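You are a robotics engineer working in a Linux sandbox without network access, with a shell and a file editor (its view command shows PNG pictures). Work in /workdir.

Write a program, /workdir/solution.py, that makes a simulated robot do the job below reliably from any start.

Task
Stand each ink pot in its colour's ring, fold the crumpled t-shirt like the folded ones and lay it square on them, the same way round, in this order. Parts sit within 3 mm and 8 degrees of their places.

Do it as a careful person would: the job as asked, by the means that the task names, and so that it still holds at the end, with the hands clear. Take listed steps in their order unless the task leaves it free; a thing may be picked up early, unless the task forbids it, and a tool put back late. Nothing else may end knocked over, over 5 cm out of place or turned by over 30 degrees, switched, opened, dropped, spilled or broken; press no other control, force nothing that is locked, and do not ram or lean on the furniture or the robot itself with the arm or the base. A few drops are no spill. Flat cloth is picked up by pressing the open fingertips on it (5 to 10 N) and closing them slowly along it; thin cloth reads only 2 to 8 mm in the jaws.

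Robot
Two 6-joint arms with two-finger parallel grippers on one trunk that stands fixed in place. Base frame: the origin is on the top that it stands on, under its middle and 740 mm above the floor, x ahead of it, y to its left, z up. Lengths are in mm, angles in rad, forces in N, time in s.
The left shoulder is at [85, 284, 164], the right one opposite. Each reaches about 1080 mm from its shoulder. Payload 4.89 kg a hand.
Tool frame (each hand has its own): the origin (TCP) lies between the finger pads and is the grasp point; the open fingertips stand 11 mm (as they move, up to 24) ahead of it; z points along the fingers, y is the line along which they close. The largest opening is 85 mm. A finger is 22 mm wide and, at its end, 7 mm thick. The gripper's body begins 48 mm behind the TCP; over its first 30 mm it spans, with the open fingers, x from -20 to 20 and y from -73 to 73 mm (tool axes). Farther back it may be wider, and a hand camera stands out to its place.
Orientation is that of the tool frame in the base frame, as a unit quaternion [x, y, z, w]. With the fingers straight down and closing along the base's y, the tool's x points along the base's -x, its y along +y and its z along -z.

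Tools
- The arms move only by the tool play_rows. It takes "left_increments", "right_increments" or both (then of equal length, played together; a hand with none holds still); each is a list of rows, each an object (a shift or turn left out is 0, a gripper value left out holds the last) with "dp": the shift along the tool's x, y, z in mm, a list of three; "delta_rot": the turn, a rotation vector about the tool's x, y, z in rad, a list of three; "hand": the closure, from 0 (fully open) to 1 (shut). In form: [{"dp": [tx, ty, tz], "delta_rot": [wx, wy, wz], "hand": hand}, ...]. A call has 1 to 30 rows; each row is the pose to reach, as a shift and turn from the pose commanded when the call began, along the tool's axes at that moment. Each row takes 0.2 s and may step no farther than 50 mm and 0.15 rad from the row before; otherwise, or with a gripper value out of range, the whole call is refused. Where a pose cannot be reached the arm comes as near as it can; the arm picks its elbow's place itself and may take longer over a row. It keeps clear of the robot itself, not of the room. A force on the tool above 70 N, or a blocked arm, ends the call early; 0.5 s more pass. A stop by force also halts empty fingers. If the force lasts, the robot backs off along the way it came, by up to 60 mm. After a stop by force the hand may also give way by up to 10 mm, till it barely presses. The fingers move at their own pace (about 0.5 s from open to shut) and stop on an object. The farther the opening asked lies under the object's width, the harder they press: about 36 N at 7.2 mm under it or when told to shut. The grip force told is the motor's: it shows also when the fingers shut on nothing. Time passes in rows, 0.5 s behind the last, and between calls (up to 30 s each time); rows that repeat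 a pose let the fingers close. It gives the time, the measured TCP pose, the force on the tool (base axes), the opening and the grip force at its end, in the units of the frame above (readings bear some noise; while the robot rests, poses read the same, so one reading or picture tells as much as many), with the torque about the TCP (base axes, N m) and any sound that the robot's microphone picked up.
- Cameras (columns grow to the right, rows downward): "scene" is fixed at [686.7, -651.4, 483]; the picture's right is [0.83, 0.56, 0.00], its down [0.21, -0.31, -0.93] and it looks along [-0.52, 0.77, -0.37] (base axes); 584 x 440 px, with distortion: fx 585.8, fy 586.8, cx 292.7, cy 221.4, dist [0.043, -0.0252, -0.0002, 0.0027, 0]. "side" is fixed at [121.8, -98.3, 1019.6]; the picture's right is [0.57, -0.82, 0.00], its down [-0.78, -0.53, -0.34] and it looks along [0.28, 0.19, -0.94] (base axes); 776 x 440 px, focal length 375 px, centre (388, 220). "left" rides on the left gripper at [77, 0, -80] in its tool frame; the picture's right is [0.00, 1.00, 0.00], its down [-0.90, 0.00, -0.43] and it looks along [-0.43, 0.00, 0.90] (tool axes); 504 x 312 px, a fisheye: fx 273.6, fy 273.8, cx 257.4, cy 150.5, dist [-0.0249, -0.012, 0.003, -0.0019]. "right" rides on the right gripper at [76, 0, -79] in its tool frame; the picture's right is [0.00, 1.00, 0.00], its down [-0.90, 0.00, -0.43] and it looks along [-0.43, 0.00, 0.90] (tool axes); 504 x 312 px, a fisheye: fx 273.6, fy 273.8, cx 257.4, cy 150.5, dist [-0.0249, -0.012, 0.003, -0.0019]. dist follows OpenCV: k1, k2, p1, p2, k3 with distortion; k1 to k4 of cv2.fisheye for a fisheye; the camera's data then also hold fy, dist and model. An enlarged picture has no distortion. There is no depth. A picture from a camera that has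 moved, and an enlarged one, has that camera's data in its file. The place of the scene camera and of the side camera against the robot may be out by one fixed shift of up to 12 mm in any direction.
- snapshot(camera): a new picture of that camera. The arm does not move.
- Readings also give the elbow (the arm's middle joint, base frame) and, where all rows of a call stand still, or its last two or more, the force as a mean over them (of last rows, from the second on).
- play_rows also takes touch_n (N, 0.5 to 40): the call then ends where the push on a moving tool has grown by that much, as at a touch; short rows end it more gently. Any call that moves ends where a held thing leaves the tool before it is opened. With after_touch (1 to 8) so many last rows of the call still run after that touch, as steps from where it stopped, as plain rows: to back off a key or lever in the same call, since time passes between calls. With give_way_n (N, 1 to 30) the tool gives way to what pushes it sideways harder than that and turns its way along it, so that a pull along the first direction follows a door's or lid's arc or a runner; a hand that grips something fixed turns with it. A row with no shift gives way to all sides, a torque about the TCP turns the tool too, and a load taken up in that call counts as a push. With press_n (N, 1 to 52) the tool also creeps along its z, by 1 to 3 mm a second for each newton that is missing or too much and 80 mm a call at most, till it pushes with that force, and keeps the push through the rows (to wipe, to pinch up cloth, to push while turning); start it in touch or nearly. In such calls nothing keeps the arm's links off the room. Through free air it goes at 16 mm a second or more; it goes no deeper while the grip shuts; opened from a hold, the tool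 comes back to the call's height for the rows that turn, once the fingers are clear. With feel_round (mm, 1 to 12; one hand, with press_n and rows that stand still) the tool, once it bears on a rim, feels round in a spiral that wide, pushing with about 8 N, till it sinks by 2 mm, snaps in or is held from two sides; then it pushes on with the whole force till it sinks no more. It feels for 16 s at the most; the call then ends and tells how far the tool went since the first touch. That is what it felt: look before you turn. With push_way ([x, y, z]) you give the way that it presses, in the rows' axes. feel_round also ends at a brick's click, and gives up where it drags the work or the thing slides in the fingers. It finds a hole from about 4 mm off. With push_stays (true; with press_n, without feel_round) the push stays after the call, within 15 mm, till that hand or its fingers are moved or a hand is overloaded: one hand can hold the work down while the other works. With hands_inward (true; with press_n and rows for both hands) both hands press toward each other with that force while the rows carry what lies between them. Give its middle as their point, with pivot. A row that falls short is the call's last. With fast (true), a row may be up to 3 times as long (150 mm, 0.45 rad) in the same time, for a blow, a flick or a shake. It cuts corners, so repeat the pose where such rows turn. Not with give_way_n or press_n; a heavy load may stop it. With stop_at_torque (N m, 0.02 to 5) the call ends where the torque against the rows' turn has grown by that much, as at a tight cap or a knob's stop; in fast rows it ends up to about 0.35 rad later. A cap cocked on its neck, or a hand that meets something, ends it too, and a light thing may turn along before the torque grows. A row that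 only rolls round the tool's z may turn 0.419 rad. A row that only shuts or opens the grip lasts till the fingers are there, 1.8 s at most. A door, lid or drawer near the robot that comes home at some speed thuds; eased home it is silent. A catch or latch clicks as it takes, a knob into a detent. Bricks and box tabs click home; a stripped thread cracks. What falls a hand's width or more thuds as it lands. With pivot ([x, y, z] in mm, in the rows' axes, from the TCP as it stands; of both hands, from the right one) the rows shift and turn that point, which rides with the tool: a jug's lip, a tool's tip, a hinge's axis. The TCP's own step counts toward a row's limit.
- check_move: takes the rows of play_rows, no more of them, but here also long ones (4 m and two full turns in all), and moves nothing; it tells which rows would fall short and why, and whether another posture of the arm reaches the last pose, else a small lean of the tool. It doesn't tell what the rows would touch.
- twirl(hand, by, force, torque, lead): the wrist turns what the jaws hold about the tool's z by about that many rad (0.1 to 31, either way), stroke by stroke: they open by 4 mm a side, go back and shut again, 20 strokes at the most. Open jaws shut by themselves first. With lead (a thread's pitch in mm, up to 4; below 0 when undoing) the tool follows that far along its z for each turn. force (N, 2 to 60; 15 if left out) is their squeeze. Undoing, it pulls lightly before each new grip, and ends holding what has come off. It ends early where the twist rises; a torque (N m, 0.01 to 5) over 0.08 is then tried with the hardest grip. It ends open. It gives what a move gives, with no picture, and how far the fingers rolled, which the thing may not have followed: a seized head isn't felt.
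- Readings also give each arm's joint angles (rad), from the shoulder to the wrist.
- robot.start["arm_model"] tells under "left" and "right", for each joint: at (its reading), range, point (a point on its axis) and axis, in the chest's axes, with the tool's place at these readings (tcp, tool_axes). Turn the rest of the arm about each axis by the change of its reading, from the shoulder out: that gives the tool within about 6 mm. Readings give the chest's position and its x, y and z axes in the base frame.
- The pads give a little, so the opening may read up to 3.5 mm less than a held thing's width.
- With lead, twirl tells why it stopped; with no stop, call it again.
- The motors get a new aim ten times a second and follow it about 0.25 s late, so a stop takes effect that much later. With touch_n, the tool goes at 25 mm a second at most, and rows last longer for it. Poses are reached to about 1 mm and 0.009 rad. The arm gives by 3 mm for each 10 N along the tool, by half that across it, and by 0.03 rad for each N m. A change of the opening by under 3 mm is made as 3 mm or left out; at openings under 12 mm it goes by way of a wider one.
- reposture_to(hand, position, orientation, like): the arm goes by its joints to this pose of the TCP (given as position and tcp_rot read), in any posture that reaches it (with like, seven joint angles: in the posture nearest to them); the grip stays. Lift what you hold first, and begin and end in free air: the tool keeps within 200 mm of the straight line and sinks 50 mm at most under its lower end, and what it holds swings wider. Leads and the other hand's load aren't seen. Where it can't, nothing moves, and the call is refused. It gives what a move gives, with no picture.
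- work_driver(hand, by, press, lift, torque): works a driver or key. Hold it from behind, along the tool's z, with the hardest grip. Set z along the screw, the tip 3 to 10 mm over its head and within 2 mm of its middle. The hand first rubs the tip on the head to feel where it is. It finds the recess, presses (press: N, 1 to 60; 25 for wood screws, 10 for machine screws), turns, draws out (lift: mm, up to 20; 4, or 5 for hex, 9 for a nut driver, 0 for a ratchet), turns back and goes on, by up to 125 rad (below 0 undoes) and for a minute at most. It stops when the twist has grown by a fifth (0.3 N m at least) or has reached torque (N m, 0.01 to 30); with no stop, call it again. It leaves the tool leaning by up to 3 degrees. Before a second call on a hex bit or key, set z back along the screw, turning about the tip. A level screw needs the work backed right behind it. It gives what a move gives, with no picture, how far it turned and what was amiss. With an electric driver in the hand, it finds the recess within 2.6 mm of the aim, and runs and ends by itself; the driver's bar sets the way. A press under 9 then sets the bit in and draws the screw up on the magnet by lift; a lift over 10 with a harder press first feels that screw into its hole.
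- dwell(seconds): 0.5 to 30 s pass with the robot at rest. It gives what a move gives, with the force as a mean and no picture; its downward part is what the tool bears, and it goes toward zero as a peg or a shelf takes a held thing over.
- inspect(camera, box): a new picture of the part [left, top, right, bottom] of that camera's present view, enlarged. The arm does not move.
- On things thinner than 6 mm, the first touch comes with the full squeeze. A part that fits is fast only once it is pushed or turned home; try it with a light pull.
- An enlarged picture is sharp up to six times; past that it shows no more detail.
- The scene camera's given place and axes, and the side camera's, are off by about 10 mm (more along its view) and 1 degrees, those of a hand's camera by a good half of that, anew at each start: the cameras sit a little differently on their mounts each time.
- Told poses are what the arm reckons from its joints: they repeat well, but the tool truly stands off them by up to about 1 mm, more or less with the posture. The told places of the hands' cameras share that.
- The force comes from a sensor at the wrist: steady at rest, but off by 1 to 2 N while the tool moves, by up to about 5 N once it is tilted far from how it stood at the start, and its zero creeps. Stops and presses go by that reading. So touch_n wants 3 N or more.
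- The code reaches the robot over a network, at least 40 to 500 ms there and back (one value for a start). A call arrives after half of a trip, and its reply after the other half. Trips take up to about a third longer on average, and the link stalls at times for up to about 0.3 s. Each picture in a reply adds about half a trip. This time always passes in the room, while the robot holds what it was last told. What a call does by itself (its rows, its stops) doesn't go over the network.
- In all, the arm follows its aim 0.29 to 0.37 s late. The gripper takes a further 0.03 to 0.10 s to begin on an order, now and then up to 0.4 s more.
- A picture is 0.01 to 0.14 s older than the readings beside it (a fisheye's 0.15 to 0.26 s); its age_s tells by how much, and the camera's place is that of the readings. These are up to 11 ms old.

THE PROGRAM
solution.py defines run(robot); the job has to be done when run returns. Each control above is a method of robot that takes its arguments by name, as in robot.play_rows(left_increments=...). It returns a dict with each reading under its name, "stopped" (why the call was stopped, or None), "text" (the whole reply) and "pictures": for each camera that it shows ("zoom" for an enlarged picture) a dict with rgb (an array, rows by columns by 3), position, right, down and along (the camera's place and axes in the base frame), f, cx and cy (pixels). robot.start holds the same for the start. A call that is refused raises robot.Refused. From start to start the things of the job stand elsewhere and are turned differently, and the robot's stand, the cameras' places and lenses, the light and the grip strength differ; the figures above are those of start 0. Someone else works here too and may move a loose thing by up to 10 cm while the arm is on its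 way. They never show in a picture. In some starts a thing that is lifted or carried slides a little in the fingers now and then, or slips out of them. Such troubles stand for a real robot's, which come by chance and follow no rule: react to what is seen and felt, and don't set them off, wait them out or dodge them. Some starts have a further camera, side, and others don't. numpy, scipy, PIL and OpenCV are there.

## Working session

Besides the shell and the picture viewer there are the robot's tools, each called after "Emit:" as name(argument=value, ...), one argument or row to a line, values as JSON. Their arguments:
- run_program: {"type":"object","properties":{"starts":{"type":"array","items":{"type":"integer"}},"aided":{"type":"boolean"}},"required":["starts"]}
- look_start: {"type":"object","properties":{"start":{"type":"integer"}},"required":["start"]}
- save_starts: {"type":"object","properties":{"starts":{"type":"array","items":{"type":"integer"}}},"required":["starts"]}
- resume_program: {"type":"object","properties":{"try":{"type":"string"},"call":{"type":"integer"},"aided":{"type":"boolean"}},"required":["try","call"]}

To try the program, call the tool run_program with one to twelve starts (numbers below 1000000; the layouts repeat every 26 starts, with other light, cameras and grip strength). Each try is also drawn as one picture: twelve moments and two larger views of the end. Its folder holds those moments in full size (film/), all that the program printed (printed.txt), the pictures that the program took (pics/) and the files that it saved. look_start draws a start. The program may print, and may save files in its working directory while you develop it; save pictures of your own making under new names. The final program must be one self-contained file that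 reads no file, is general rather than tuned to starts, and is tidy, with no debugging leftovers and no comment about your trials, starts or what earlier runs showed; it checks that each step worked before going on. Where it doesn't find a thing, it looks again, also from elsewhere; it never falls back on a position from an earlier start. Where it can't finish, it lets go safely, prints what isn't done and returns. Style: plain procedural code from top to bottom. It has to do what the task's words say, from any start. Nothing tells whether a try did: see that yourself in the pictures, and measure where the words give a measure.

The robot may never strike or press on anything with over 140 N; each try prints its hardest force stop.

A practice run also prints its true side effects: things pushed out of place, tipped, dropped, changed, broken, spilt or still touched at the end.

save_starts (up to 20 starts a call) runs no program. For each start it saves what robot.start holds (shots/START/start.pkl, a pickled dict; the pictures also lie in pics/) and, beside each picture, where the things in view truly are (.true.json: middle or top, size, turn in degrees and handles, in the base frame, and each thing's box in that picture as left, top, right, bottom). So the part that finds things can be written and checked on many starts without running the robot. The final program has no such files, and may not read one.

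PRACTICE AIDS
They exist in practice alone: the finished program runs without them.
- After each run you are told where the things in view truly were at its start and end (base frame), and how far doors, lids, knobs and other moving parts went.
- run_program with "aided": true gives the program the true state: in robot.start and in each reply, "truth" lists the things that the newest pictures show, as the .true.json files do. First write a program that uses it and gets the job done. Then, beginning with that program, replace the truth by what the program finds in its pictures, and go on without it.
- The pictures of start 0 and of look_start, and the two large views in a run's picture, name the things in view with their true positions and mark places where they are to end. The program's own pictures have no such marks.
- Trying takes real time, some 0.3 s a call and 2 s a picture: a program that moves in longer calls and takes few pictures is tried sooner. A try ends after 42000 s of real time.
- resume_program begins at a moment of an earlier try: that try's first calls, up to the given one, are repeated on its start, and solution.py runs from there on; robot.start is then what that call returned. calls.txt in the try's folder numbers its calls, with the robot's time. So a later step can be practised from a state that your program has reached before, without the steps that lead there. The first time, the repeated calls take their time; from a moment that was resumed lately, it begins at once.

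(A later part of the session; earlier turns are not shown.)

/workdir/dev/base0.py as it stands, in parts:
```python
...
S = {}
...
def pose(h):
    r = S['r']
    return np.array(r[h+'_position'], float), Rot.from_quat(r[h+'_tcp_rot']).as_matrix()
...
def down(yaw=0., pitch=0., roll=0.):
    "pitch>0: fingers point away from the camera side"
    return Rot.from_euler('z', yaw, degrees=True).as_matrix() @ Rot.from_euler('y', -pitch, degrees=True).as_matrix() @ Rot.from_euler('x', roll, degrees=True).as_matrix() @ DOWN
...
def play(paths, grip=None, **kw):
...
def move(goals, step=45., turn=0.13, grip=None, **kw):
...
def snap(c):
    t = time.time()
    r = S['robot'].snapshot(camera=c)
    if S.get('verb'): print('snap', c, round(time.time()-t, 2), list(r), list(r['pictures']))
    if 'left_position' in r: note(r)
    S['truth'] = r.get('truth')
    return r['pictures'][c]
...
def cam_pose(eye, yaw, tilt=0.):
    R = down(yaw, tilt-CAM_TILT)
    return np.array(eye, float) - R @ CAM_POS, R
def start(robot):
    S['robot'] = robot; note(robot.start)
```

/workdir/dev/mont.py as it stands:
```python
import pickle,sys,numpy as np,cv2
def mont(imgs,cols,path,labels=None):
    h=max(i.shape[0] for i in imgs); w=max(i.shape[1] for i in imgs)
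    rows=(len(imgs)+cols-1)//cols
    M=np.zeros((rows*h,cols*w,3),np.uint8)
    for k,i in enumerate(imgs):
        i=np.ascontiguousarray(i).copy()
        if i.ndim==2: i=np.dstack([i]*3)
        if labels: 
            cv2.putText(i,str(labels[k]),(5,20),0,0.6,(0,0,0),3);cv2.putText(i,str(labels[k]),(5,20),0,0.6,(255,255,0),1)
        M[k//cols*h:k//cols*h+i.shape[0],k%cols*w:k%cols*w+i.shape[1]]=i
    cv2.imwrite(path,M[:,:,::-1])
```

```bash
cd /workdir; ls runs/003_start0 runs/003_start0/*/; head -c 2500 runs/003_start0/printed.txt; cat runs/003_start0/calls.txt | cut -c1-200
```

```text
runs/003_start0:
calls.txt
film
film.png
pics
printed.txt
solution.py

runs/003_start0/film/:
00_0s.png
01_0s.png
02_6s.png
03_6s.png
04_6s.png
05_6s.png
06_7s.png
07_7s.png
08_7s.png
09_7s.png
10_12s.png
11_12s.png

runs/003_start0/pics/:
000_left.json
000_left.png
000_right.json
000_right.png
000_scene.json
000_scene.png
000_side.json
000_side.png
002_left.json
002_left.png
003_right.json
003_right.png
004_zoom.json
004_zoom.png
005_zoom.json
005_zoom.png
006_zoom.json
006_zoom.png
009_left.json
009_left.png
010_zoom.json
010_zoom.png
011_scene.json
011_scene.png
012_side.json
012_side.png
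013_zoom.json
013_zoom.png
015_left.json
015_left.png
016_right.json
016_right.png
/workdir/runs/003_start0 ['.link', 'solution.py', 'printed.txt', 'pics']
['Refused', 'start']
play 9 real 6.95 t 2.6 [] None
time_s: 2.6
left_position: [364.8, 219.8, 344.3]
left_tcp_rot: [0.001, 0.976, 0.002, -0.218]
left_force: [0.6, 0.6, 0.3]
left_torque: [-0.11, 0.13, 0.02]
left_width: 85.3
left_finger_force: 0.1
left_joint angles: [0.161, -0.112, 0.0, 1.634, 1.086, 1.508, 0.143]
left_elbow: [11.9, 421.1, 586.0]
right_position: [414.9, -249.9, 344.5]
right_tcp_rot: [0.001, 0.976, -0.001, -0.219]
right_force: [-0.8, 0.5, 0.3]
right_torque: [-0.04, -0.12, 0.0]
right_width: 85.3
right_finger_force: 0.2
right_joint angles: [0.079, -0.028, 0.0, 1.555, 1.087, 1.538, 0.073]
right_elbow: [48.1, -414.1, 589.0]
left joints allow a turn about the tool's z of: [3.142, -2.793]
right joints allow a turn about the tool's z of: [2.967, -3.142]
chest position: [0.0, 0.1, 164.1]
chest axes: [[1.0, 0.0, 0.0], [0.0, 1.0, 0.0], [0.0, 0.0, 1.0]]
snap left 2.28 ['stopped', 'text', 'taken', 'truth', 'pictures'] ['left']
snap right 2.6 ['stopped', 'text', 'taken', 'truth', 'pictures'] ['right']
zoom left 2.01 {'position': array([329.3, 220.2, 450.6]), 'right': array([0.0034, 1.    , 0.0033]), 'down': array([ 1.    , -0.0034,  0.0012]), 'along': array([ 0.0012,  0.0033, -1.    ]), 'f': 627.1, 'cx': 272.5, 'cy': 253.2, 'age_s': 0.215, 'rgb': (504, 504, 3)}
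zoom left 2.17 {'position': array([329.4, 220.2, 450.5]), 'right': array([0.0034, 1.    , 0.0033]), 'down': array([ 1.    , -0.0034,  0.0013]), 'along': array([ 0.0013,  0.0033, -1.    ]), 'f': 1341.2, 'cx': 290.1, 'cy': 254.4, 'age_s': 0.208, 'rgb': (504, 504, 3)}
zoom left 1.99 {'position': array([329.4, 220.2, 450.5]), 'right': array([0.0034, 1.    , 0.0034]), 'down': array([ 1.    , -0.0034,  0.0013]), 'along': array([ 0.0013,  0.0034, -1.    ]), 'f': 117.5, 'cx': 251.8, 'cy': 251.8, 'age_s': 0.192, 'rgb': (504, 504, 3)}
play 8 real 8.97 t 6.4 [] None
snap left 2.55 ['stopped', 'text', 'taken', 'truth', 'pictures'] ['left']
zoom left 2.12 {'position': array([378.9, 561.2, 419.6]), 'right': array([-0.0017,  1.    , -0.0011]), 'down': array([ 1.    ,  0.0017, -0.0049]), 'along': array([-0.0049, -0.0011, -1.    ]), 'f': 546.2, 'cx': 167.4, 'cy': 253.0, 'age_s': 0.222, 'rgb': (504, 504, 3)}
snap scene 2.03 ['stopped', 'text', 'taken', 'truth', 'pictures'] ['scene']
snap side 1.83 ['stopped', 'text', 'taken', 'truth', 'pictures'] ['side']
zoom scene 2.05 {'position': array([ 686.7, -651.4,  483. ]), 'right': array([0.8299, 0.551 2.6 s play_rows
2 2.8 s snapshot
3 3.0 s snapshot
4 3.3 s inspect
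5 3.5 s inspect
6 3.8 s inspect
7 6.4 s play_rows
8 6.5 s snapshot
9 6.8 s inspect
10 7.0 s snapshot
11 7.3 s snapshot
12 7.6 s inspect
13 10.8 s play_rows
14 10.9 s snapshot
15 11.2 s snapshot
16 11.5 s check_move
```

```bash
cd /workdir; cat > dev/m.py <<'E'
#!/usr/bin/env python3
"m.py out cols files..."
import sys,cv2,os
sys.path.insert(0,'/workdir/dev')
from mont import mont
sc=float(os.environ.get('SC',1))
fs=sys.argv[3:]
ims=[cv2.imread(f)[:,:,::-1] for f in fs]
if sc!=1: ims=[cv2.resize(i,None,fx=sc,fy=sc,interpolation=cv2.INTER_AREA) for i in ims]
mont(ims,int(sys.argv[2]),'/workdir/view/'+sys.argv[1]+'.png',[os.path.basename(f)[:-4] for f in fs])
E
chmod +x dev/m.py; cd runs/003_start0/pics; ../../../dev/m.py a 3 004_zoom.png 005_zoom.png 010_zoom.png 013_zoom.png 002_left.png 003_right.png 015_left.png 016_right.png 009_left.png
```

```text
(no output)
```

View /workdir/view/a.png

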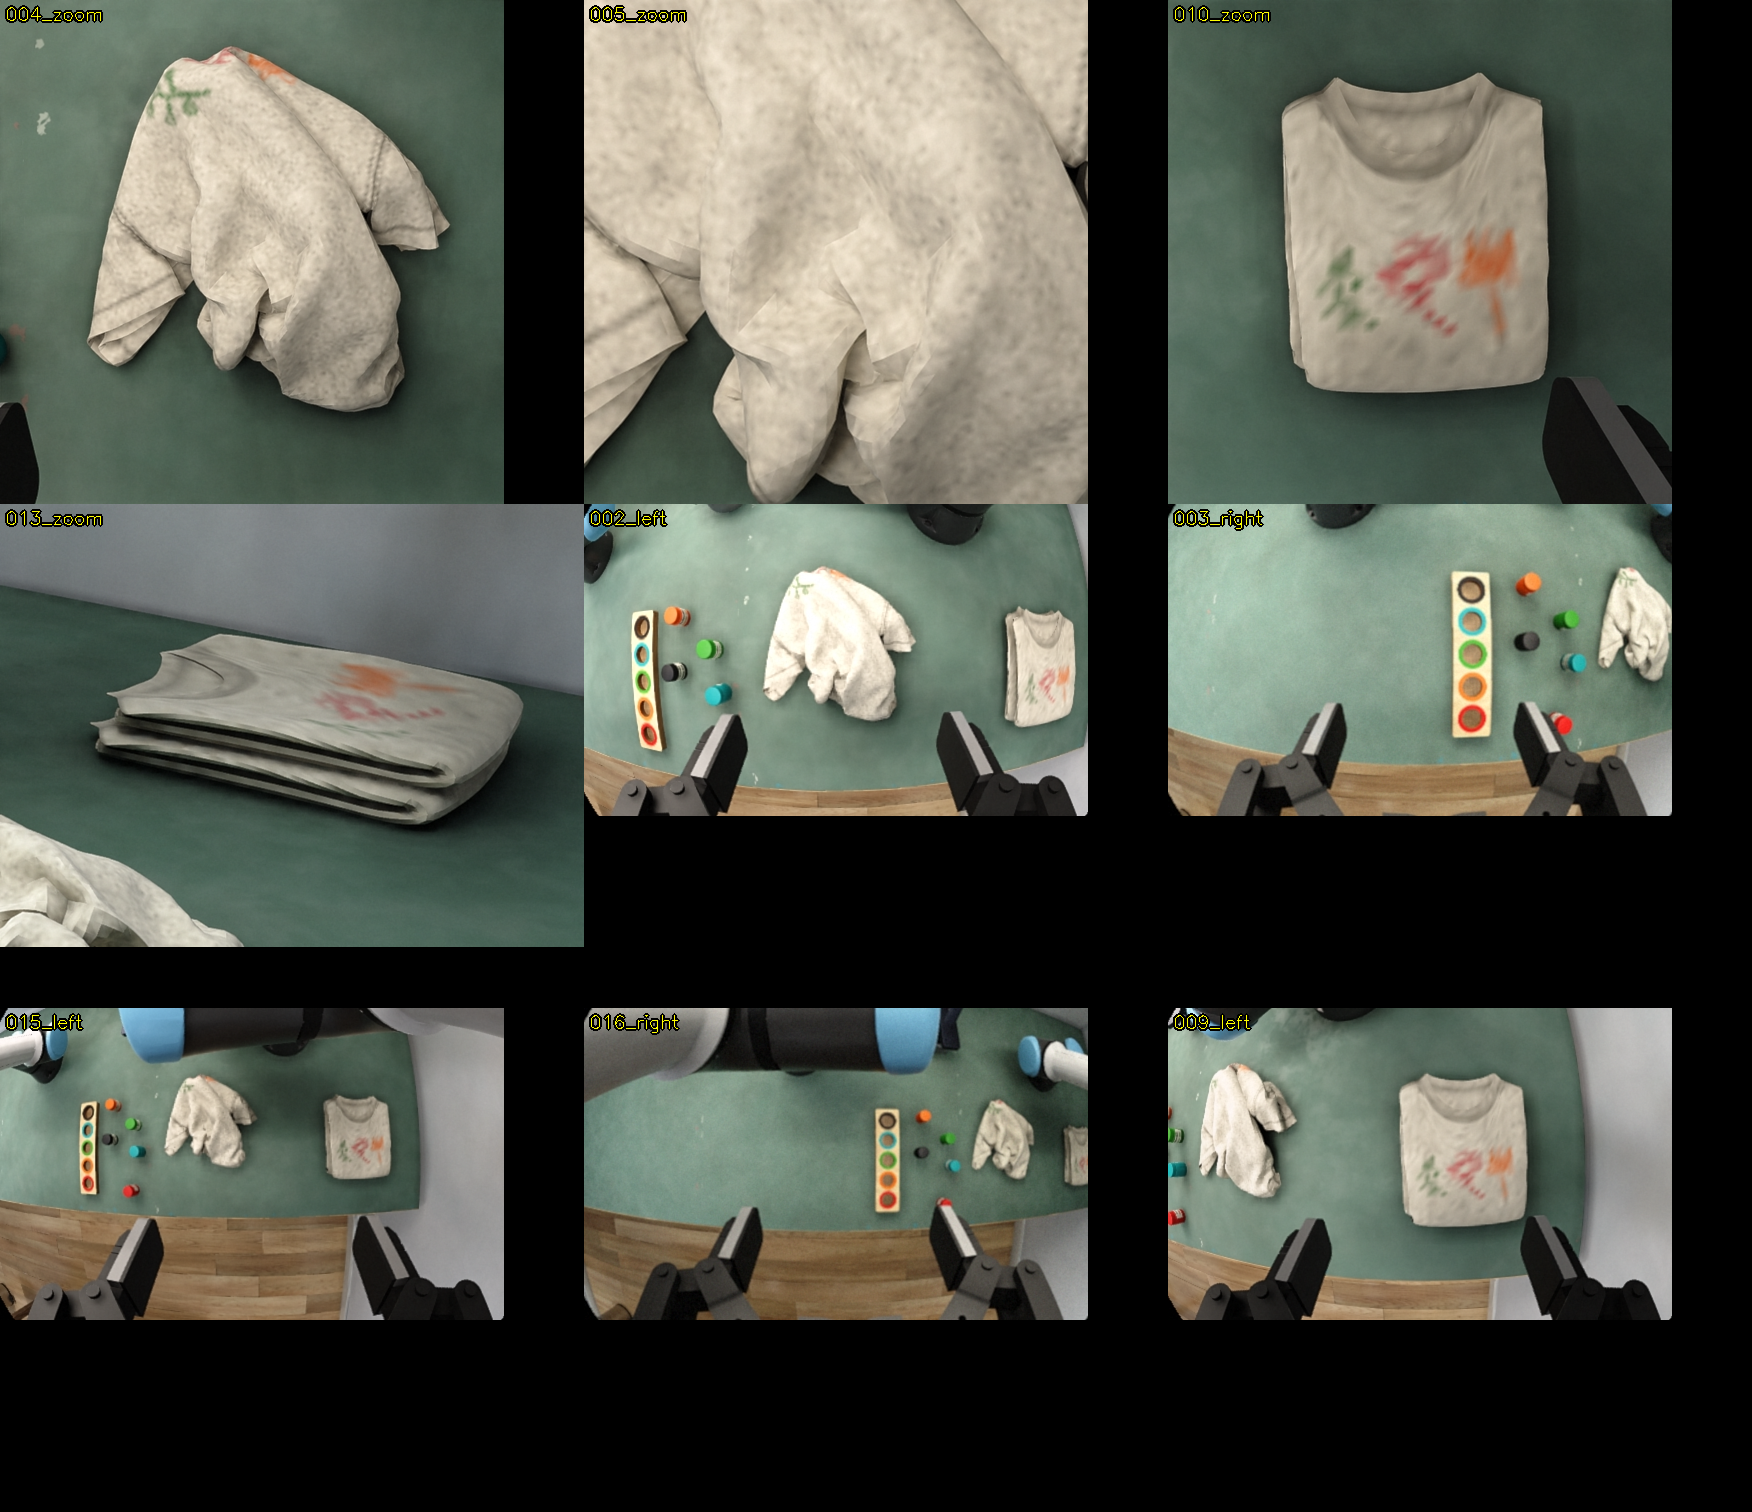

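```bash
cd /workdir; cat >> dev/base0.py <<'E'
def shirt_truth(tag=''):
    for t in S.get('truth') or []:
        if 'crumpled' in t['name']: print(tag, 'TRUTH', {k: t[k] for k in t if k not in ('name', 'box')})
def brief(tag, hs=('left', 'right')):
    r = S['r']
    print(tag, 't', r['time_s'], r['stopped'], *[(h[0], r[h+'_position'], r[h+'_force'], r[h+'_width'], r[h+'_finger_force']) for h in hs])
def hold(hs, grips, **kw):
    return play({h: [pose(h)+(g,) for g in grips] for h in hs}, **kw)
def pinch(h, xy, yaw, opening=40., z0=50., press=7., pitch=0.):
    g0 = 1-opening/85
    R = down(yaw, pitch)
    move({h: [([xy[0], xy[1], 110], R), ([xy[0], xy[1], z0], R)]}, grip=g0); brief('above', [h])
    move({h: ([xy[0], xy[1], 10], R)}, step=10, touch_n=4); brief('touch', [h])
    hold([h], [g0]*2+list(np.linspace(g0, 1, 7))+[1], press_n=press); brief('shut', [h])
E
cat > dev/e2.py <<'E'
def run(robot):
    start(robot); S['verb'] = 1
    move({'left': ([330, 350, 200], down(0)), 'right': ([400, 50, 200], down(0))})
    pinch('left', (305, 322), 0)
    pinch('right', (385, 115), 0)
    snap('scene'); snap('left'); snap('right')
    move({'left': ([290, 340, 120], None), 'right': ([340, 90, 120], None)}, step=30); brief('up1')
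    snap('scene'); shirt_truth()
    move({'left': ([300, 400, 300], None), 'right': ([300, 40, 300], None)}, step=30); brief('up2')
    snap('scene'); shirt_truth()
    move({'left': ([350, 430, 520], None), 'right': ([350, 10, 520], None)}, step=30); brief('up3')
    snap('scene'); shirt_truth(); snap('side'); snap('left'); snap('right')
E
cat dev/base0.py dev/e2.py > solution.py
```

```text
(no output)
```

Emit:
run_program(
  starts=[0],
  aided=true,
)

```text
start 0: the program ran to its end; ended at 37 s after 19 calls; force stops 0; side effects: stamped tee is still touched; picture: runs/004_start0/film.png
truly, at the start (base frame, mm): red ink pot middle [502.0, -12.0, 25.0], turned -88.0 degrees; orange ink pot middle [257.0, -74.0, 25.0], turned 173.0 degrees; green ink pot middle [318.0, -2.0, 25.0], turned 147.0 degrees; teal ink pot middle [393.0, 12.0, 25.0], turned -10.0 degrees; black ink pot middle [357.0, -82.0, 25.0], turned 174.0 degrees; crumpled cream t-shirt middle [307.0, 216.0, 21.0], its own corners (two of the hem, then the upper outer ends) [[347.0, 204.0, 2.0], [361.0, 223.0, 2.0], [309.0, 313.0, 1.0], [400.0, 116.0, 2.0]], the middle of its top edge [301.0, 168.0, 1.0], 29% lying open; ink pot rack middle [377.0, -175.0, 10.0], turned 90.0 degrees
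truly, at the end (base frame, mm): red ink pot middle [502.0, -12.0, 25.0], turned -88.0 degrees; orange ink pot middle [257.0, -74.0, 25.0], turned 173.0 degrees; green ink pot middle [318.0, -2.0, 25.0], turned 147.0 degrees; teal ink pot middle [393.0, 12.0, 25.0], turned -10.0 degrees; black ink pot middle [357.0, -82.0, 25.0], turned 174.0 degrees; crumpled cream t-shirt middle [327.0, 220.0, 82.0], its own corners (two of the hem, then the upper outer ends) [[344.0, 178.0, 2.0], [351.0, 233.0, 2.0], [338.0, 361.0, 166.0], [355.0, 74.0, 178.0]], the middle of its top edge [326.0, 222.0, 22.0], 31% lying open; folded cream t-shirt middle [362.0, 615.0, 31.0], turned 91.0 degrees; folded cream t-shirt middle [352.0, 611.0, 10.0], turned 89.0 degrees; ink pot rack middle [377.0, -175.0, 10.0], turned 90.0 degrees
[] stopped in row 4 (left hand): the arm was blocked (forearm on something outside); the commanded pose is now the measured one
up1 t 30.7 stopped in row 4 (left hand): the arm was blocked (forearm on something outside); the commanded pose is now the measured one ('l', [304.0, 336.7, 101.4], [0.0, -0.1, -0.2], 6.8, 5.4) ('r', [347.0, 93.5, 102.0], [-1.0, -0.9, 0.5], 4.4, 35.7)
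snap scene 5.18 ['stopped', 'text', 'taken', 'truth', 'pictures'] ['scene']
 TRUTH {'centre': [306.0, 224.0, 34.0], 'corners': [[441.0, 281.0, 3.0], [267.0, 346.0, 62.0], [197.0, 186.0, 11.0], [346.0, 81.0, 73.0]], 'top_z': 103.0, 'own_corners': [[348.0, 201.0, 3.0], [361.0, 223.0, 2.0], [308.0, 338.0, 74.0], [359.0, 95.0, 81.0]], 'lies_open': 0.29, 'neck': [298.0, 180.0, 2.0]}
play 8 real 67.27 t 33.0 [] stopped in row 3 (left hand): the arm was blocked; the commanded pose is now the measured one
up2 t 33.0 stopped in row 3 (left hand): the arm was blocked; the commanded pose is now the measured one ('l', [315.0, 344.3, 125.3], [0.3, -0.7, 0.1], 6.8, 6.1) ('r', [340.6, 86.8, 127.8], [-0.3, 0.3, 1.2], 4.4, 35.7)
snap scene 5.46 ['stopped', 'text', 'taken', 'truth', 'pictures'] ['scene']
 TRUTH {'centre': [312.0, 226.0, 42.0], 'corners': [[441.0, 291.0, 3.0], [282.0, 359.0, 86.0], [212.0, 170.0, 35.0], [340.0, 74.0, 100.0]], 'top_z': 129.0, 'own_corners': [[350.0, 196.0, 3.0], [361.0, 224.0, 2.0], [319.0, 345.0, 98.0], [353.0, 88.0, 107.0]], 'lies_open': 0.3, 'neck': [307.0, 193.0, 1.0]}
play 14 real 49.75 t 35.6 [] stopped in row 5 (left hand): the arm was blocked (forearm on something outside); the commanded pose is now the measured one
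up3 t 35.6 stopped in row 5 (left hand): the arm was blocked (forearm on something outside); the commanded pose is now the measured one ('l', [334.3, 360.3, 194.1], [-0.2, -0.1, -0.5], 6.8, 6.5) ('r', [343.0, 72.7, 198.3], [-0.7, 0.3, 0.8], 4.4, 35.9)
snap scene 4.0 ['stopped', 'text', 'taken', 'truth', 'pictures'] ['scene']
 TRUTH {'centre': [327.0, 220.0, 82.0], 'corners': [[464.0, 257.0, 3.0], [301.0, 374.0, 154.0], [236.0, 154.0, 109.0], [349.0, 63.0, 169.0]], 'top_z': 198.0, 'own_corners': [[344.0, 178.0, 2.0], [351.0, 233.0, 2.0], [338.0, 361.0, 166.0], [355.0, 74.0, 178.0]], 'lies_open': 0.31, 'neck': [326.0, 222.0, 22.0]}
snap side 5.66 ['stopped', 'text', 'taken', 'truth', 'pictures'] ['side']
snap left 6.22 ['stopped', 'text', 'taken', 'truth', 'pictures'] ['left']
snap right 6.16 ['stopped', 'text', 'taken', 'truth', 'pictures'] ['right']
```

```bash
cd /workdir; d=$(ls -d runs/* | tail -1); grep -v ^snap $d/printed.txt | cut -c1-330; cd $d/pics; ../../../dev/m.py a 3 $(ls *.png | grep -v ^000)
```

```text
play 9 real 5.35 t 2.6 [] None
play 5 real 8.44 t 4.5 [] None
above t 4.5 None ('l', [304.4, 321.2, 50.2], [0.1, 0.4, 0.3], 40.3, 0.1)
play 5 real 31.96 t 6.7 [] stopped in row 5 (left hand): the force on the tool changed by as much as was asked; the commanded pose now lies on the row's line, as far along as the tool got
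touch t 6.7 stopped in row 5 (left hand): the force on the tool changed by as much as was asked; the commanded pose now lies on the row's line, as far along as the tool got ('l', [305.2, 322.4, 26.3], [0.1, 0.1, 2.2], 40.3, 0.2)
play 10 real 205.29 t 15.3 [] None
shut t 15.3 None ('l', [305.4, 322.6, 27.8], [-0.1, -2.5, 6.7], 7.3, 7.4)
play 5 real 50.31 t 17.2 [] None
above t 17.2 None ('r', [384.7, 115.4, 50.6], [-0.5, 0.0, 0.2], 40.0, 0.0)
play 5 real 58.71 t 19.4 [] stopped in row 5 (right hand): the force on the tool changed by as much as was asked; the commanded pose now lies on the row's line, as far along as the tool got
touch t 19.4 stopped in row 5 (right hand): the force on the tool changed by as much as was asked; the commanded pose now lies on the row's line, as far along as the tool got ('r', [385.3, 115.1, 24.7], [-0.6, -0.6, 2.6], 40.0, 1.1)
play 10 real 211.15 t 27.5 [] None
shut t 27.5 None ('r', [385.7, 115.0, 26.1], [-2.0, -0.8, 6.3], 6.5, 3.5)
play 4 real 75.63 t 30.7 [] stopped in row 4 (left hand): the arm was blocked (forearm on something outside); the commanded pose is now the measured one
up1 t 30.7 stopped in row 4 (left hand): the arm was blocked (forearm on something outside); the commanded pose is now the measured one ('l', [304.0, 336.7, 101.4], [0.0, -0.1, -0.2], 6.8, 5.4) ('r', [347.0, 93.5, 102.0], [-1.0, -0.9, 0.5], 4.4, 35.7)
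 TRUTH {'centre': [306.0, 224.0, 34.0], 'corners': [[441.0, 281.0, 3.0], [267.0, 346.0, 62.0], [197.0, 186.0, 11.0], [346.0, 81.0, 73.0]], 'top_z': 103.0, 'own_corners': [[348.0, 201.0, 3.0], [361.0, 223.0, 2.0], [308.0, 338.0, 74.0], [359.0, 95.0, 81.0]], 'lies_open': 0.29, 'neck': [298.0, 180.0, 2.0]}
play 8 real 67.27 t 33.0 [] stopped in row 3 (left hand): the arm was blocked; the commanded pose is now the measured one
up2 t 33.0 stopped in row 3 (left hand): the arm was blocked; the commanded pose is now the measured one ('l', [315.0, 344.3, 125.3], [0.3, -0.7, 0.1], 6.8, 6.1) ('r', [340.6, 86.8, 127.8], [-0.3, 0.3, 1.2], 4.4, 35.7)
 TRUTH {'centre': [312.0, 226.0, 42.0], 'corners': [[441.0, 291.0, 3.0], [282.0, 359.0, 86.0], [212.0, 170.0, 35.0], [340.0, 74.0, 100.0]], 'top_z': 129.0, 'own_corners': [[350.0, 196.0, 3.0], [361.0, 224.0, 2.0], [319.0, 345.0, 98.0], [353.0, 88.0, 107.0]], 'lies_open': 0.3, 'neck': [307.0, 193.0, 1.0]}
play 14 real 49.75 t 35.6 [] stopped in row 5 (left hand): the arm was blocked (forearm on something outside); the commanded pose is now the measured one
up3 t 35.6 stopped in row 5 (left hand): the arm was blocked (forearm on something outside); the commanded pose is now the measured one ('l', [334.3, 360.3, 194.1], [-0.2, -0.1, -0.5], 6.8, 6.5) ('r', [343.0, 72.7, 198.3], [-0.7, 0.3, 0.8], 4.4, 35.9)
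 TRUTH {'centre': [327.0, 220.0, 82.0], 'corners': [[464.0, 257.0, 3.0], [301.0, 374.0, 154.0], [236.0, 154.0, 109.0], [349.0, 63.0, 169.0]], 'top_z': 198.0, 'own_corners': [[344.0, 178.0, 2.0], [351.0, 233.0, 2.0], [338.0, 361.0, 166.0], [355.0, 74.0, 178.0]], 'lies_open': 0.31, 'neck': [326.0, 222.0, 22.0]}
```

View /workdir/view/a.png

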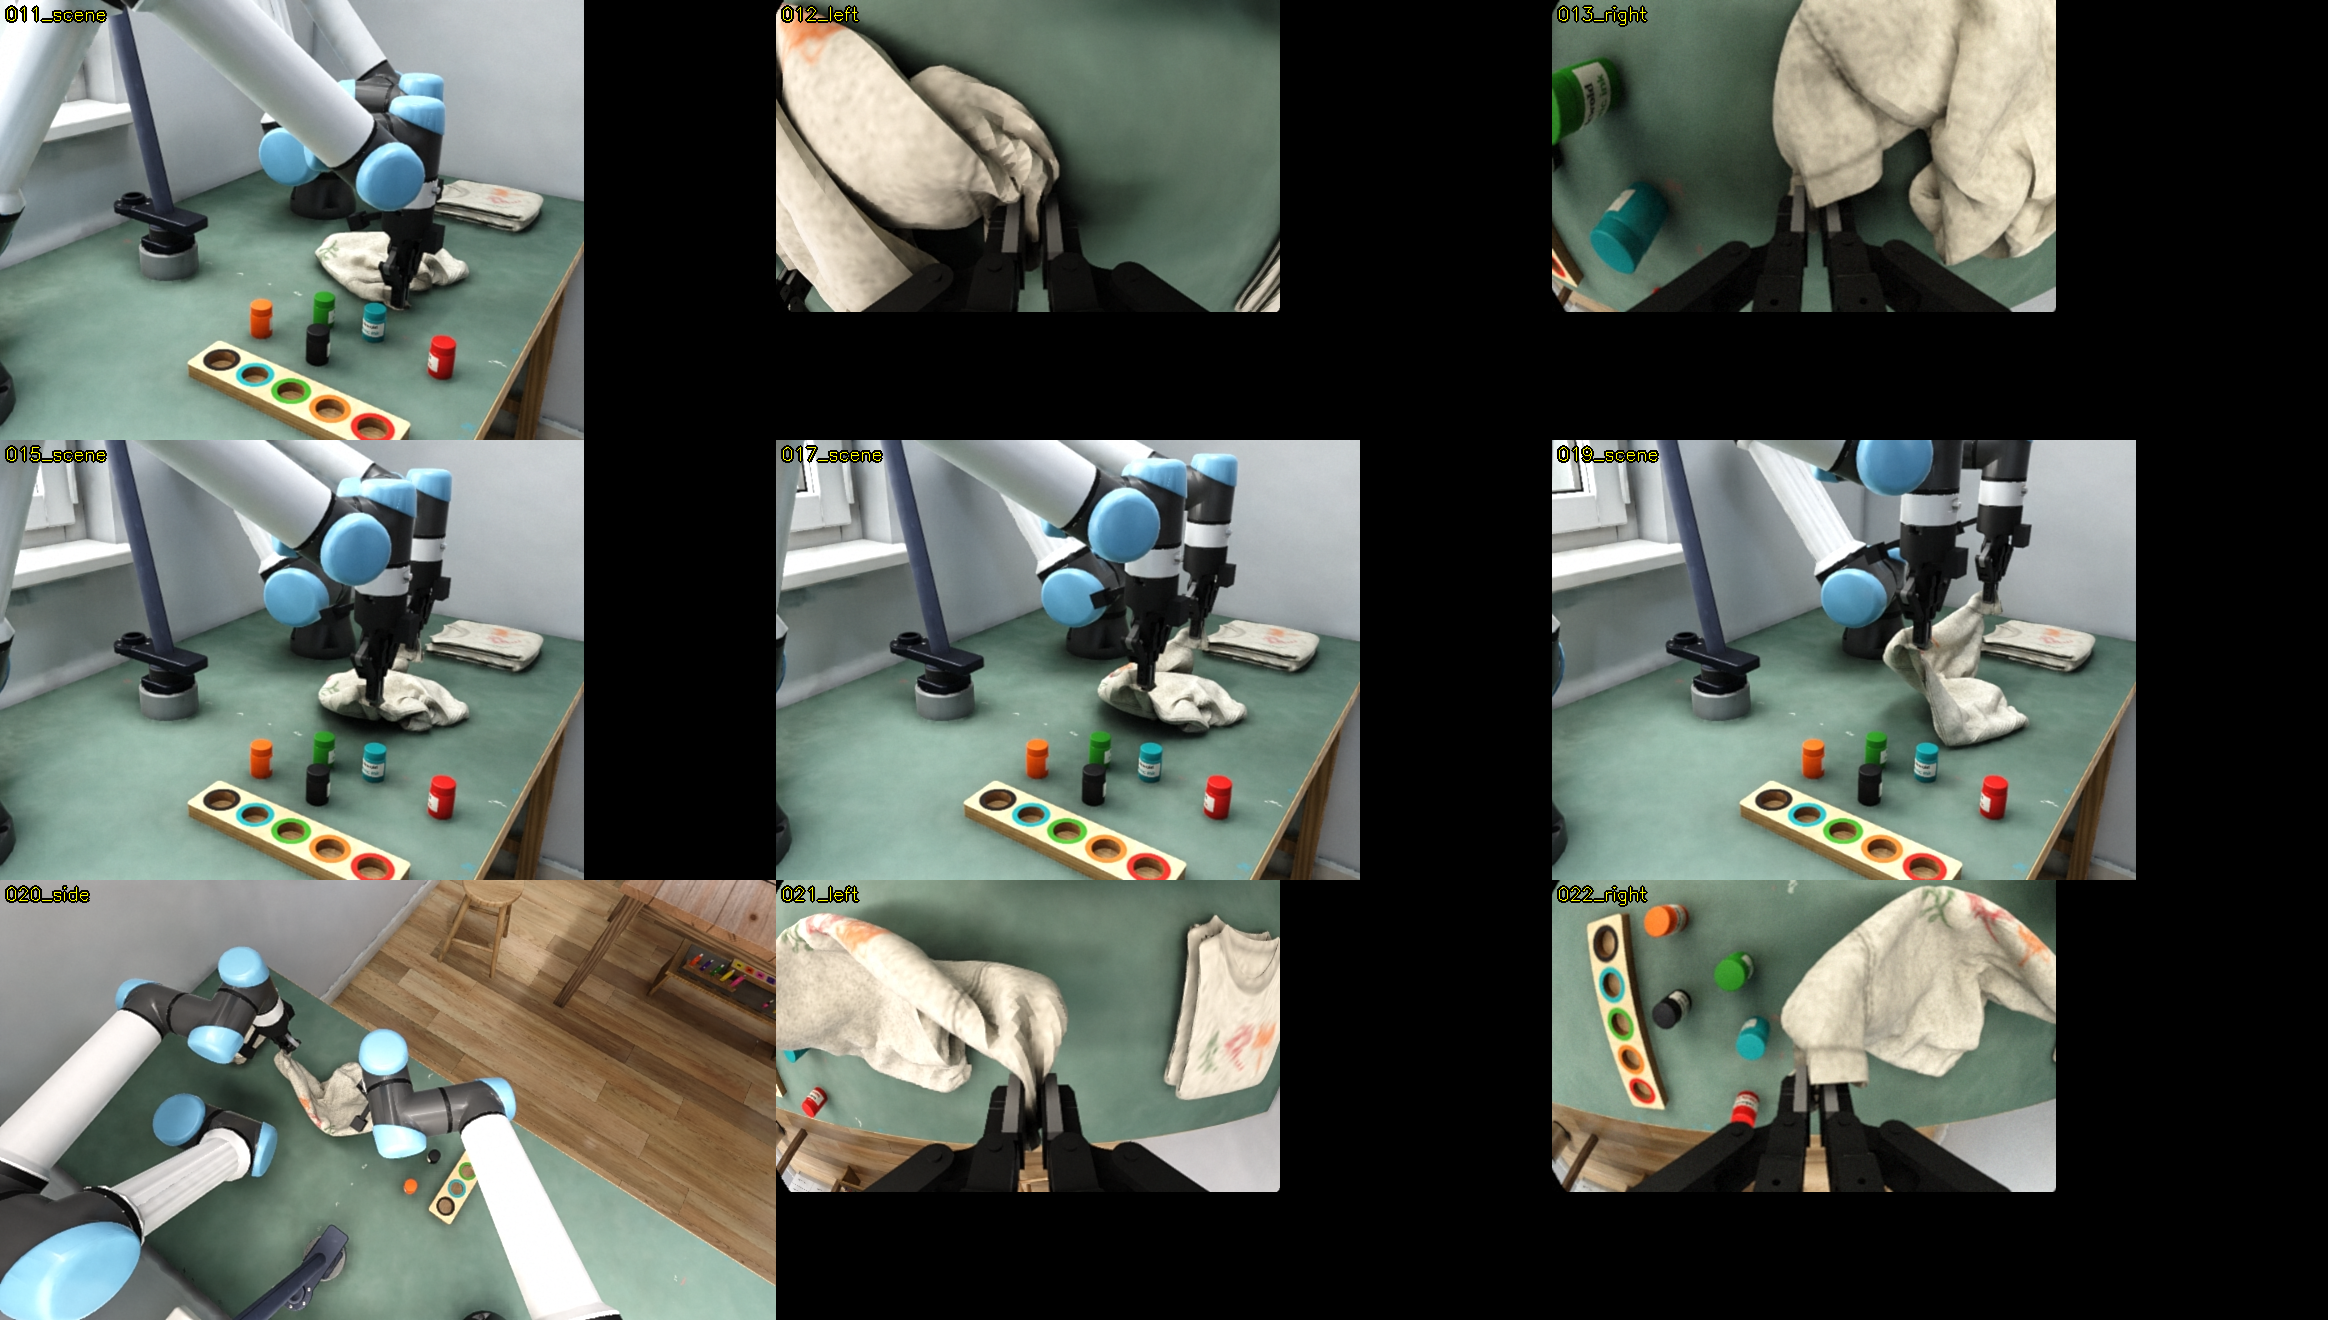

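```bash
cd /workdir; which gcc g++ cc clang tcc rustc go as ld make; python3 --version; pip list 2>/dev/null | head -40; lscpu | egrep "Model name|Flags" | cut -c1-900
cat > dev/kin0.py <<'E'
import pickle,numpy as np
from scipy.spatial.transform import Rotation as Rot
from scipy.optimize import least_squares
def fk(m,q):
    R=np.eye(3); t=np.zeros(3); pts=[]
    for i in range(7):
        p=np.array(m['point'][i]); a=np.array(m['axis'][i]); pts.append(R@p+t)
        if np.linalg.norm(a)<.5: continue
        Ri=Rot.from_rotvec(a/np.linalg.norm(a)*(q[i]-m['at'][i])).as_matrix()
        t=t+R@(p-Ri@p); R=R@Ri
    return np.array(pts)+[0,0,164],R@np.array(m['tcp'])+t+[0,0,164],R@np.array(m['tool_axes']).T
def ik(m,p,R):
    f=lambda q:np.r_[(fk(m,q)[1]-p),300*Rot.from_matrix(fk(m,q)[2].T@R).as_rotvec(),q[2]]
    return least_squares(f,m['at']).x
if __name__=='__main__':
    np.set_printoptions(precision=2,suppress=True)
    d=pickle.load(open('shots/0/start.pkl','rb'))
    for h,p in [('left',[305,322,27]),('left',[304,337,101]),('left',[334,360,194]),('left',[330,350,200]),('right',[347,93,102]),('right',[343,73,198])]:
        m=d['arm_model'][h]; q=ik(m,p,np.diag([-1.,1,-1])); print(h,p,q); print(np.round(fk(m,q)[0][1:]).tolist())
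E
python3 dev/kin0.py; cat runs/004_start0/calls.txt
```

```text
Python 3.13.15
left [305, 322, 27] [-0.15 -0.29  0.    2.74  2.45  1.57 -0.15]
[[81.0, 284.0, 164.0], [81.0, 284.0, 164.0], [-61.0, 394.0, 571.0], [187.0, 432.0, 269.0], [206.0, 307.0, 269.0], [305.0, 322.0, 169.0]]
left [304, 337, 101] [-0.22 -0.57 -0.    2.61  2.05  1.57 -0.22]
[[90.0, 285.0, 164.0], [90.0, 285.0, 164.0], [-162.0, 364.0, 522.0], [179.0, 439.0, 343.0], [206.0, 315.0, 343.0], [304.0, 337.0, 243.0]]
left [334, 360, 194] [-0.28 -0.59  0.    2.37  1.78  1.57 -0.28]
[[98.0, 288.0, 164.0], [98.0, 288.0, 164.0], [-166.0, 347.0, 517.0], [203.0, 454.0, 436.0], [238.0, 332.0, 436.0], [334.0, 360.0, 336.0]]
left [330, 350, 200] [-0.25 -0.6   0.    2.36  1.76  1.57 -0.25]
[[94.0, 286.0, 164.0], [94.0, 286.0, 164.0], [-172.0, 354.0, 514.0], [202.0, 449.0, 442.0], [233.0, 326.0, 442.0], [330.0, 350.0, 342.0]]
right [347, 93, 102] [ 0.83  0.35 -0.    1.81  2.16  1.57  0.83]
[[-42.0, -327.0, 164.0], [-42.0, -327.0, 164.0], [154.0, -307.0, 563.0], [373.0, -67.0, 344.0], [280.0, 19.0, 344.0], [347.0, 93.0, 244.0]]
right [343, 73, 198] [ 0.81  0.2  -0.    1.73  1.94  1.57  0.81]
[[-40.0, -325.0, 164.0], [-40.0, -325.0, 164.0], [114.0, -353.0, 580.0], [366.0, -87.0, 440.0], [274.0, 0.0, 440.0], [343.0, 73.0, 340.0]]
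1 2.6 s play_rows
2 4.5 s play_rows
3 6.7 s play_rows
4 15.3 s play_rows
5 17.2 s play_rows
6 19.4 s play_rows
7 27.5 s play_rows
8 27.6 s snapshot
9 27.9 s snapshot
10 28.1 s snapshot
11 30.7 s play_rows
12 30.9 s snapshot
13 33.0 s play_rows
14 33.2 s snapshot
15 35.6 s play_rows
16 35.8 s snapshot
17 36.0 s snapshot
18 36.3 s snapshot
19 36.6 s snapshotwhich: no gcc in (/usr/local/sbin:/usr/local/bin:/usr/sbin:/usr/bin:/sbin:/bin)
which: no g++ in (/usr/local/sbin:/usr/local/bin:/usr/sbin:/usr/bin:/sbin:/bin)
which: no cc in (/usr/local/sbin:/usr/local/bin:/usr/sbin:/usr/bin:/sbin:/bin)
which: no clang in (/usr/local/sbin:/usr/local/bin:/usr/sbin:/usr/bin:/sbin:/bin)
which: no tcc in (/usr/local/sbin:/usr/local/bin:/usr/sbin:/usr/bin:/sbin:/bin)
which: no rustc in (/usr/local/sbin:/usr/local/bin:/usr/sbin:/usr/bin:/sbin:/bin)
which: no go in (/usr/local/sbin:/usr/local/bin:/usr/sbin:/usr/bin:/sbin:/bin)
which: no as in (/usr/local/sbin:/usr/local/bin:/usr/sbin:/usr/bin:/sbin:/bin)
which: no ld in (/usr/local/sbin:/usr/local/bin:/usr/sbin:/usr/bin:/sbin:/bin)
which: no make in (/usr/local/sbin:/usr/local/bin:/usr/sbin:/usr/bin:/sbin:/bin)
bash: lscpu: command not found
```

View /workdir/runs/004_start0/film.png

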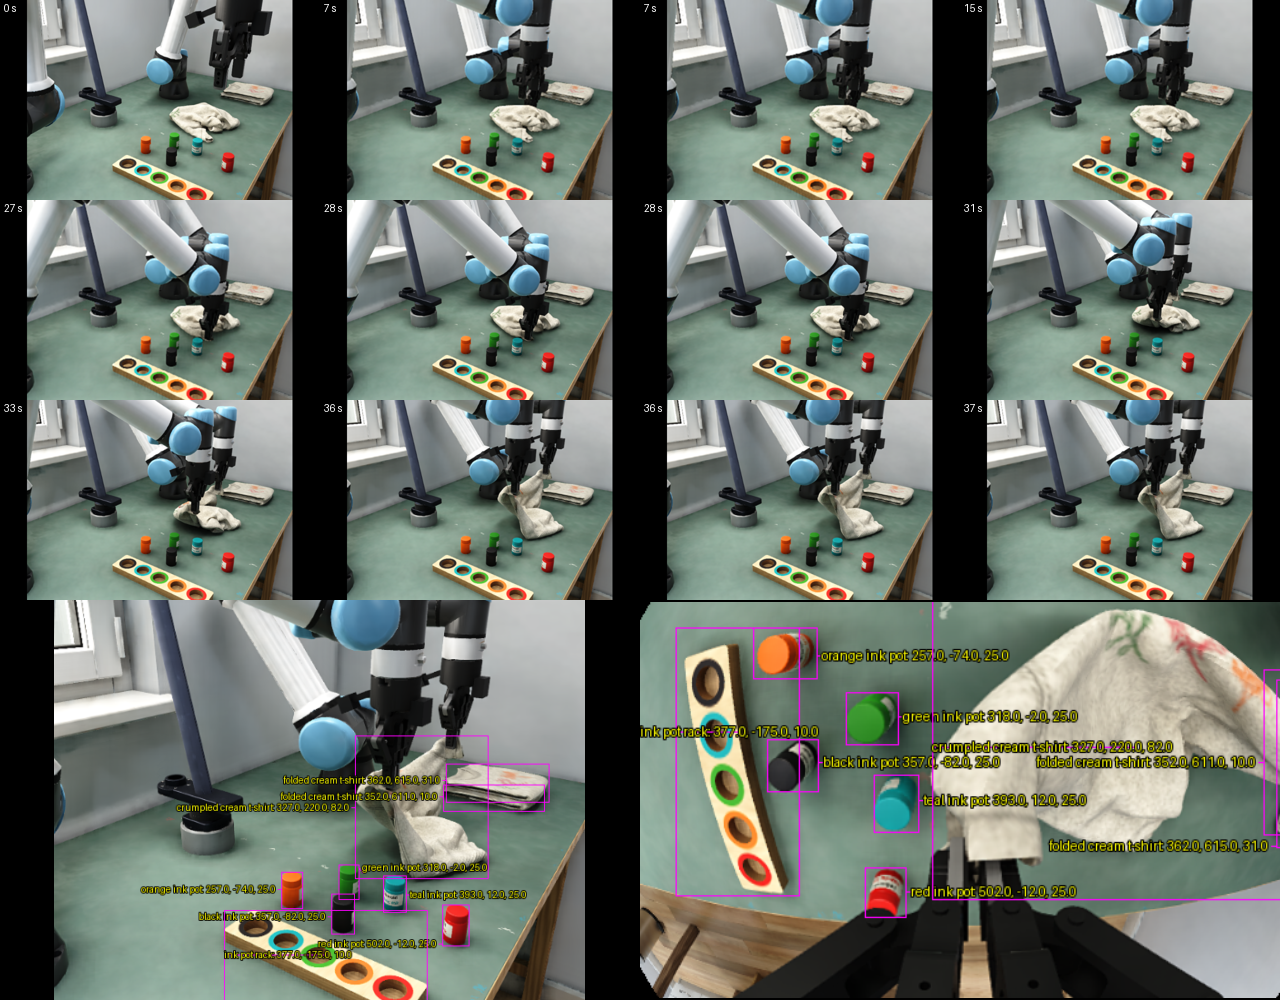

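```bash
cd /workdir; cat > dev/e3.py <<'E'
def run(robot):
    start(robot)
    print('T0', time.time())
    move({'left': cam_pose([560, 330, 560], 0), 'right': cam_pose([520, -150, 560], 0)})
    snap('left'); snap('right')
    print(S['truth'])
    move({'left': cam_pose([600, 400, 560], 0, 25), 'right': cam_pose([480, -250, 560], 60, 0)})
    snap('left'); snap('right')
    print('T1', time.time())
E
cat dev/base0.py dev/e3.py > solution.py
```

```text
(no output)
```

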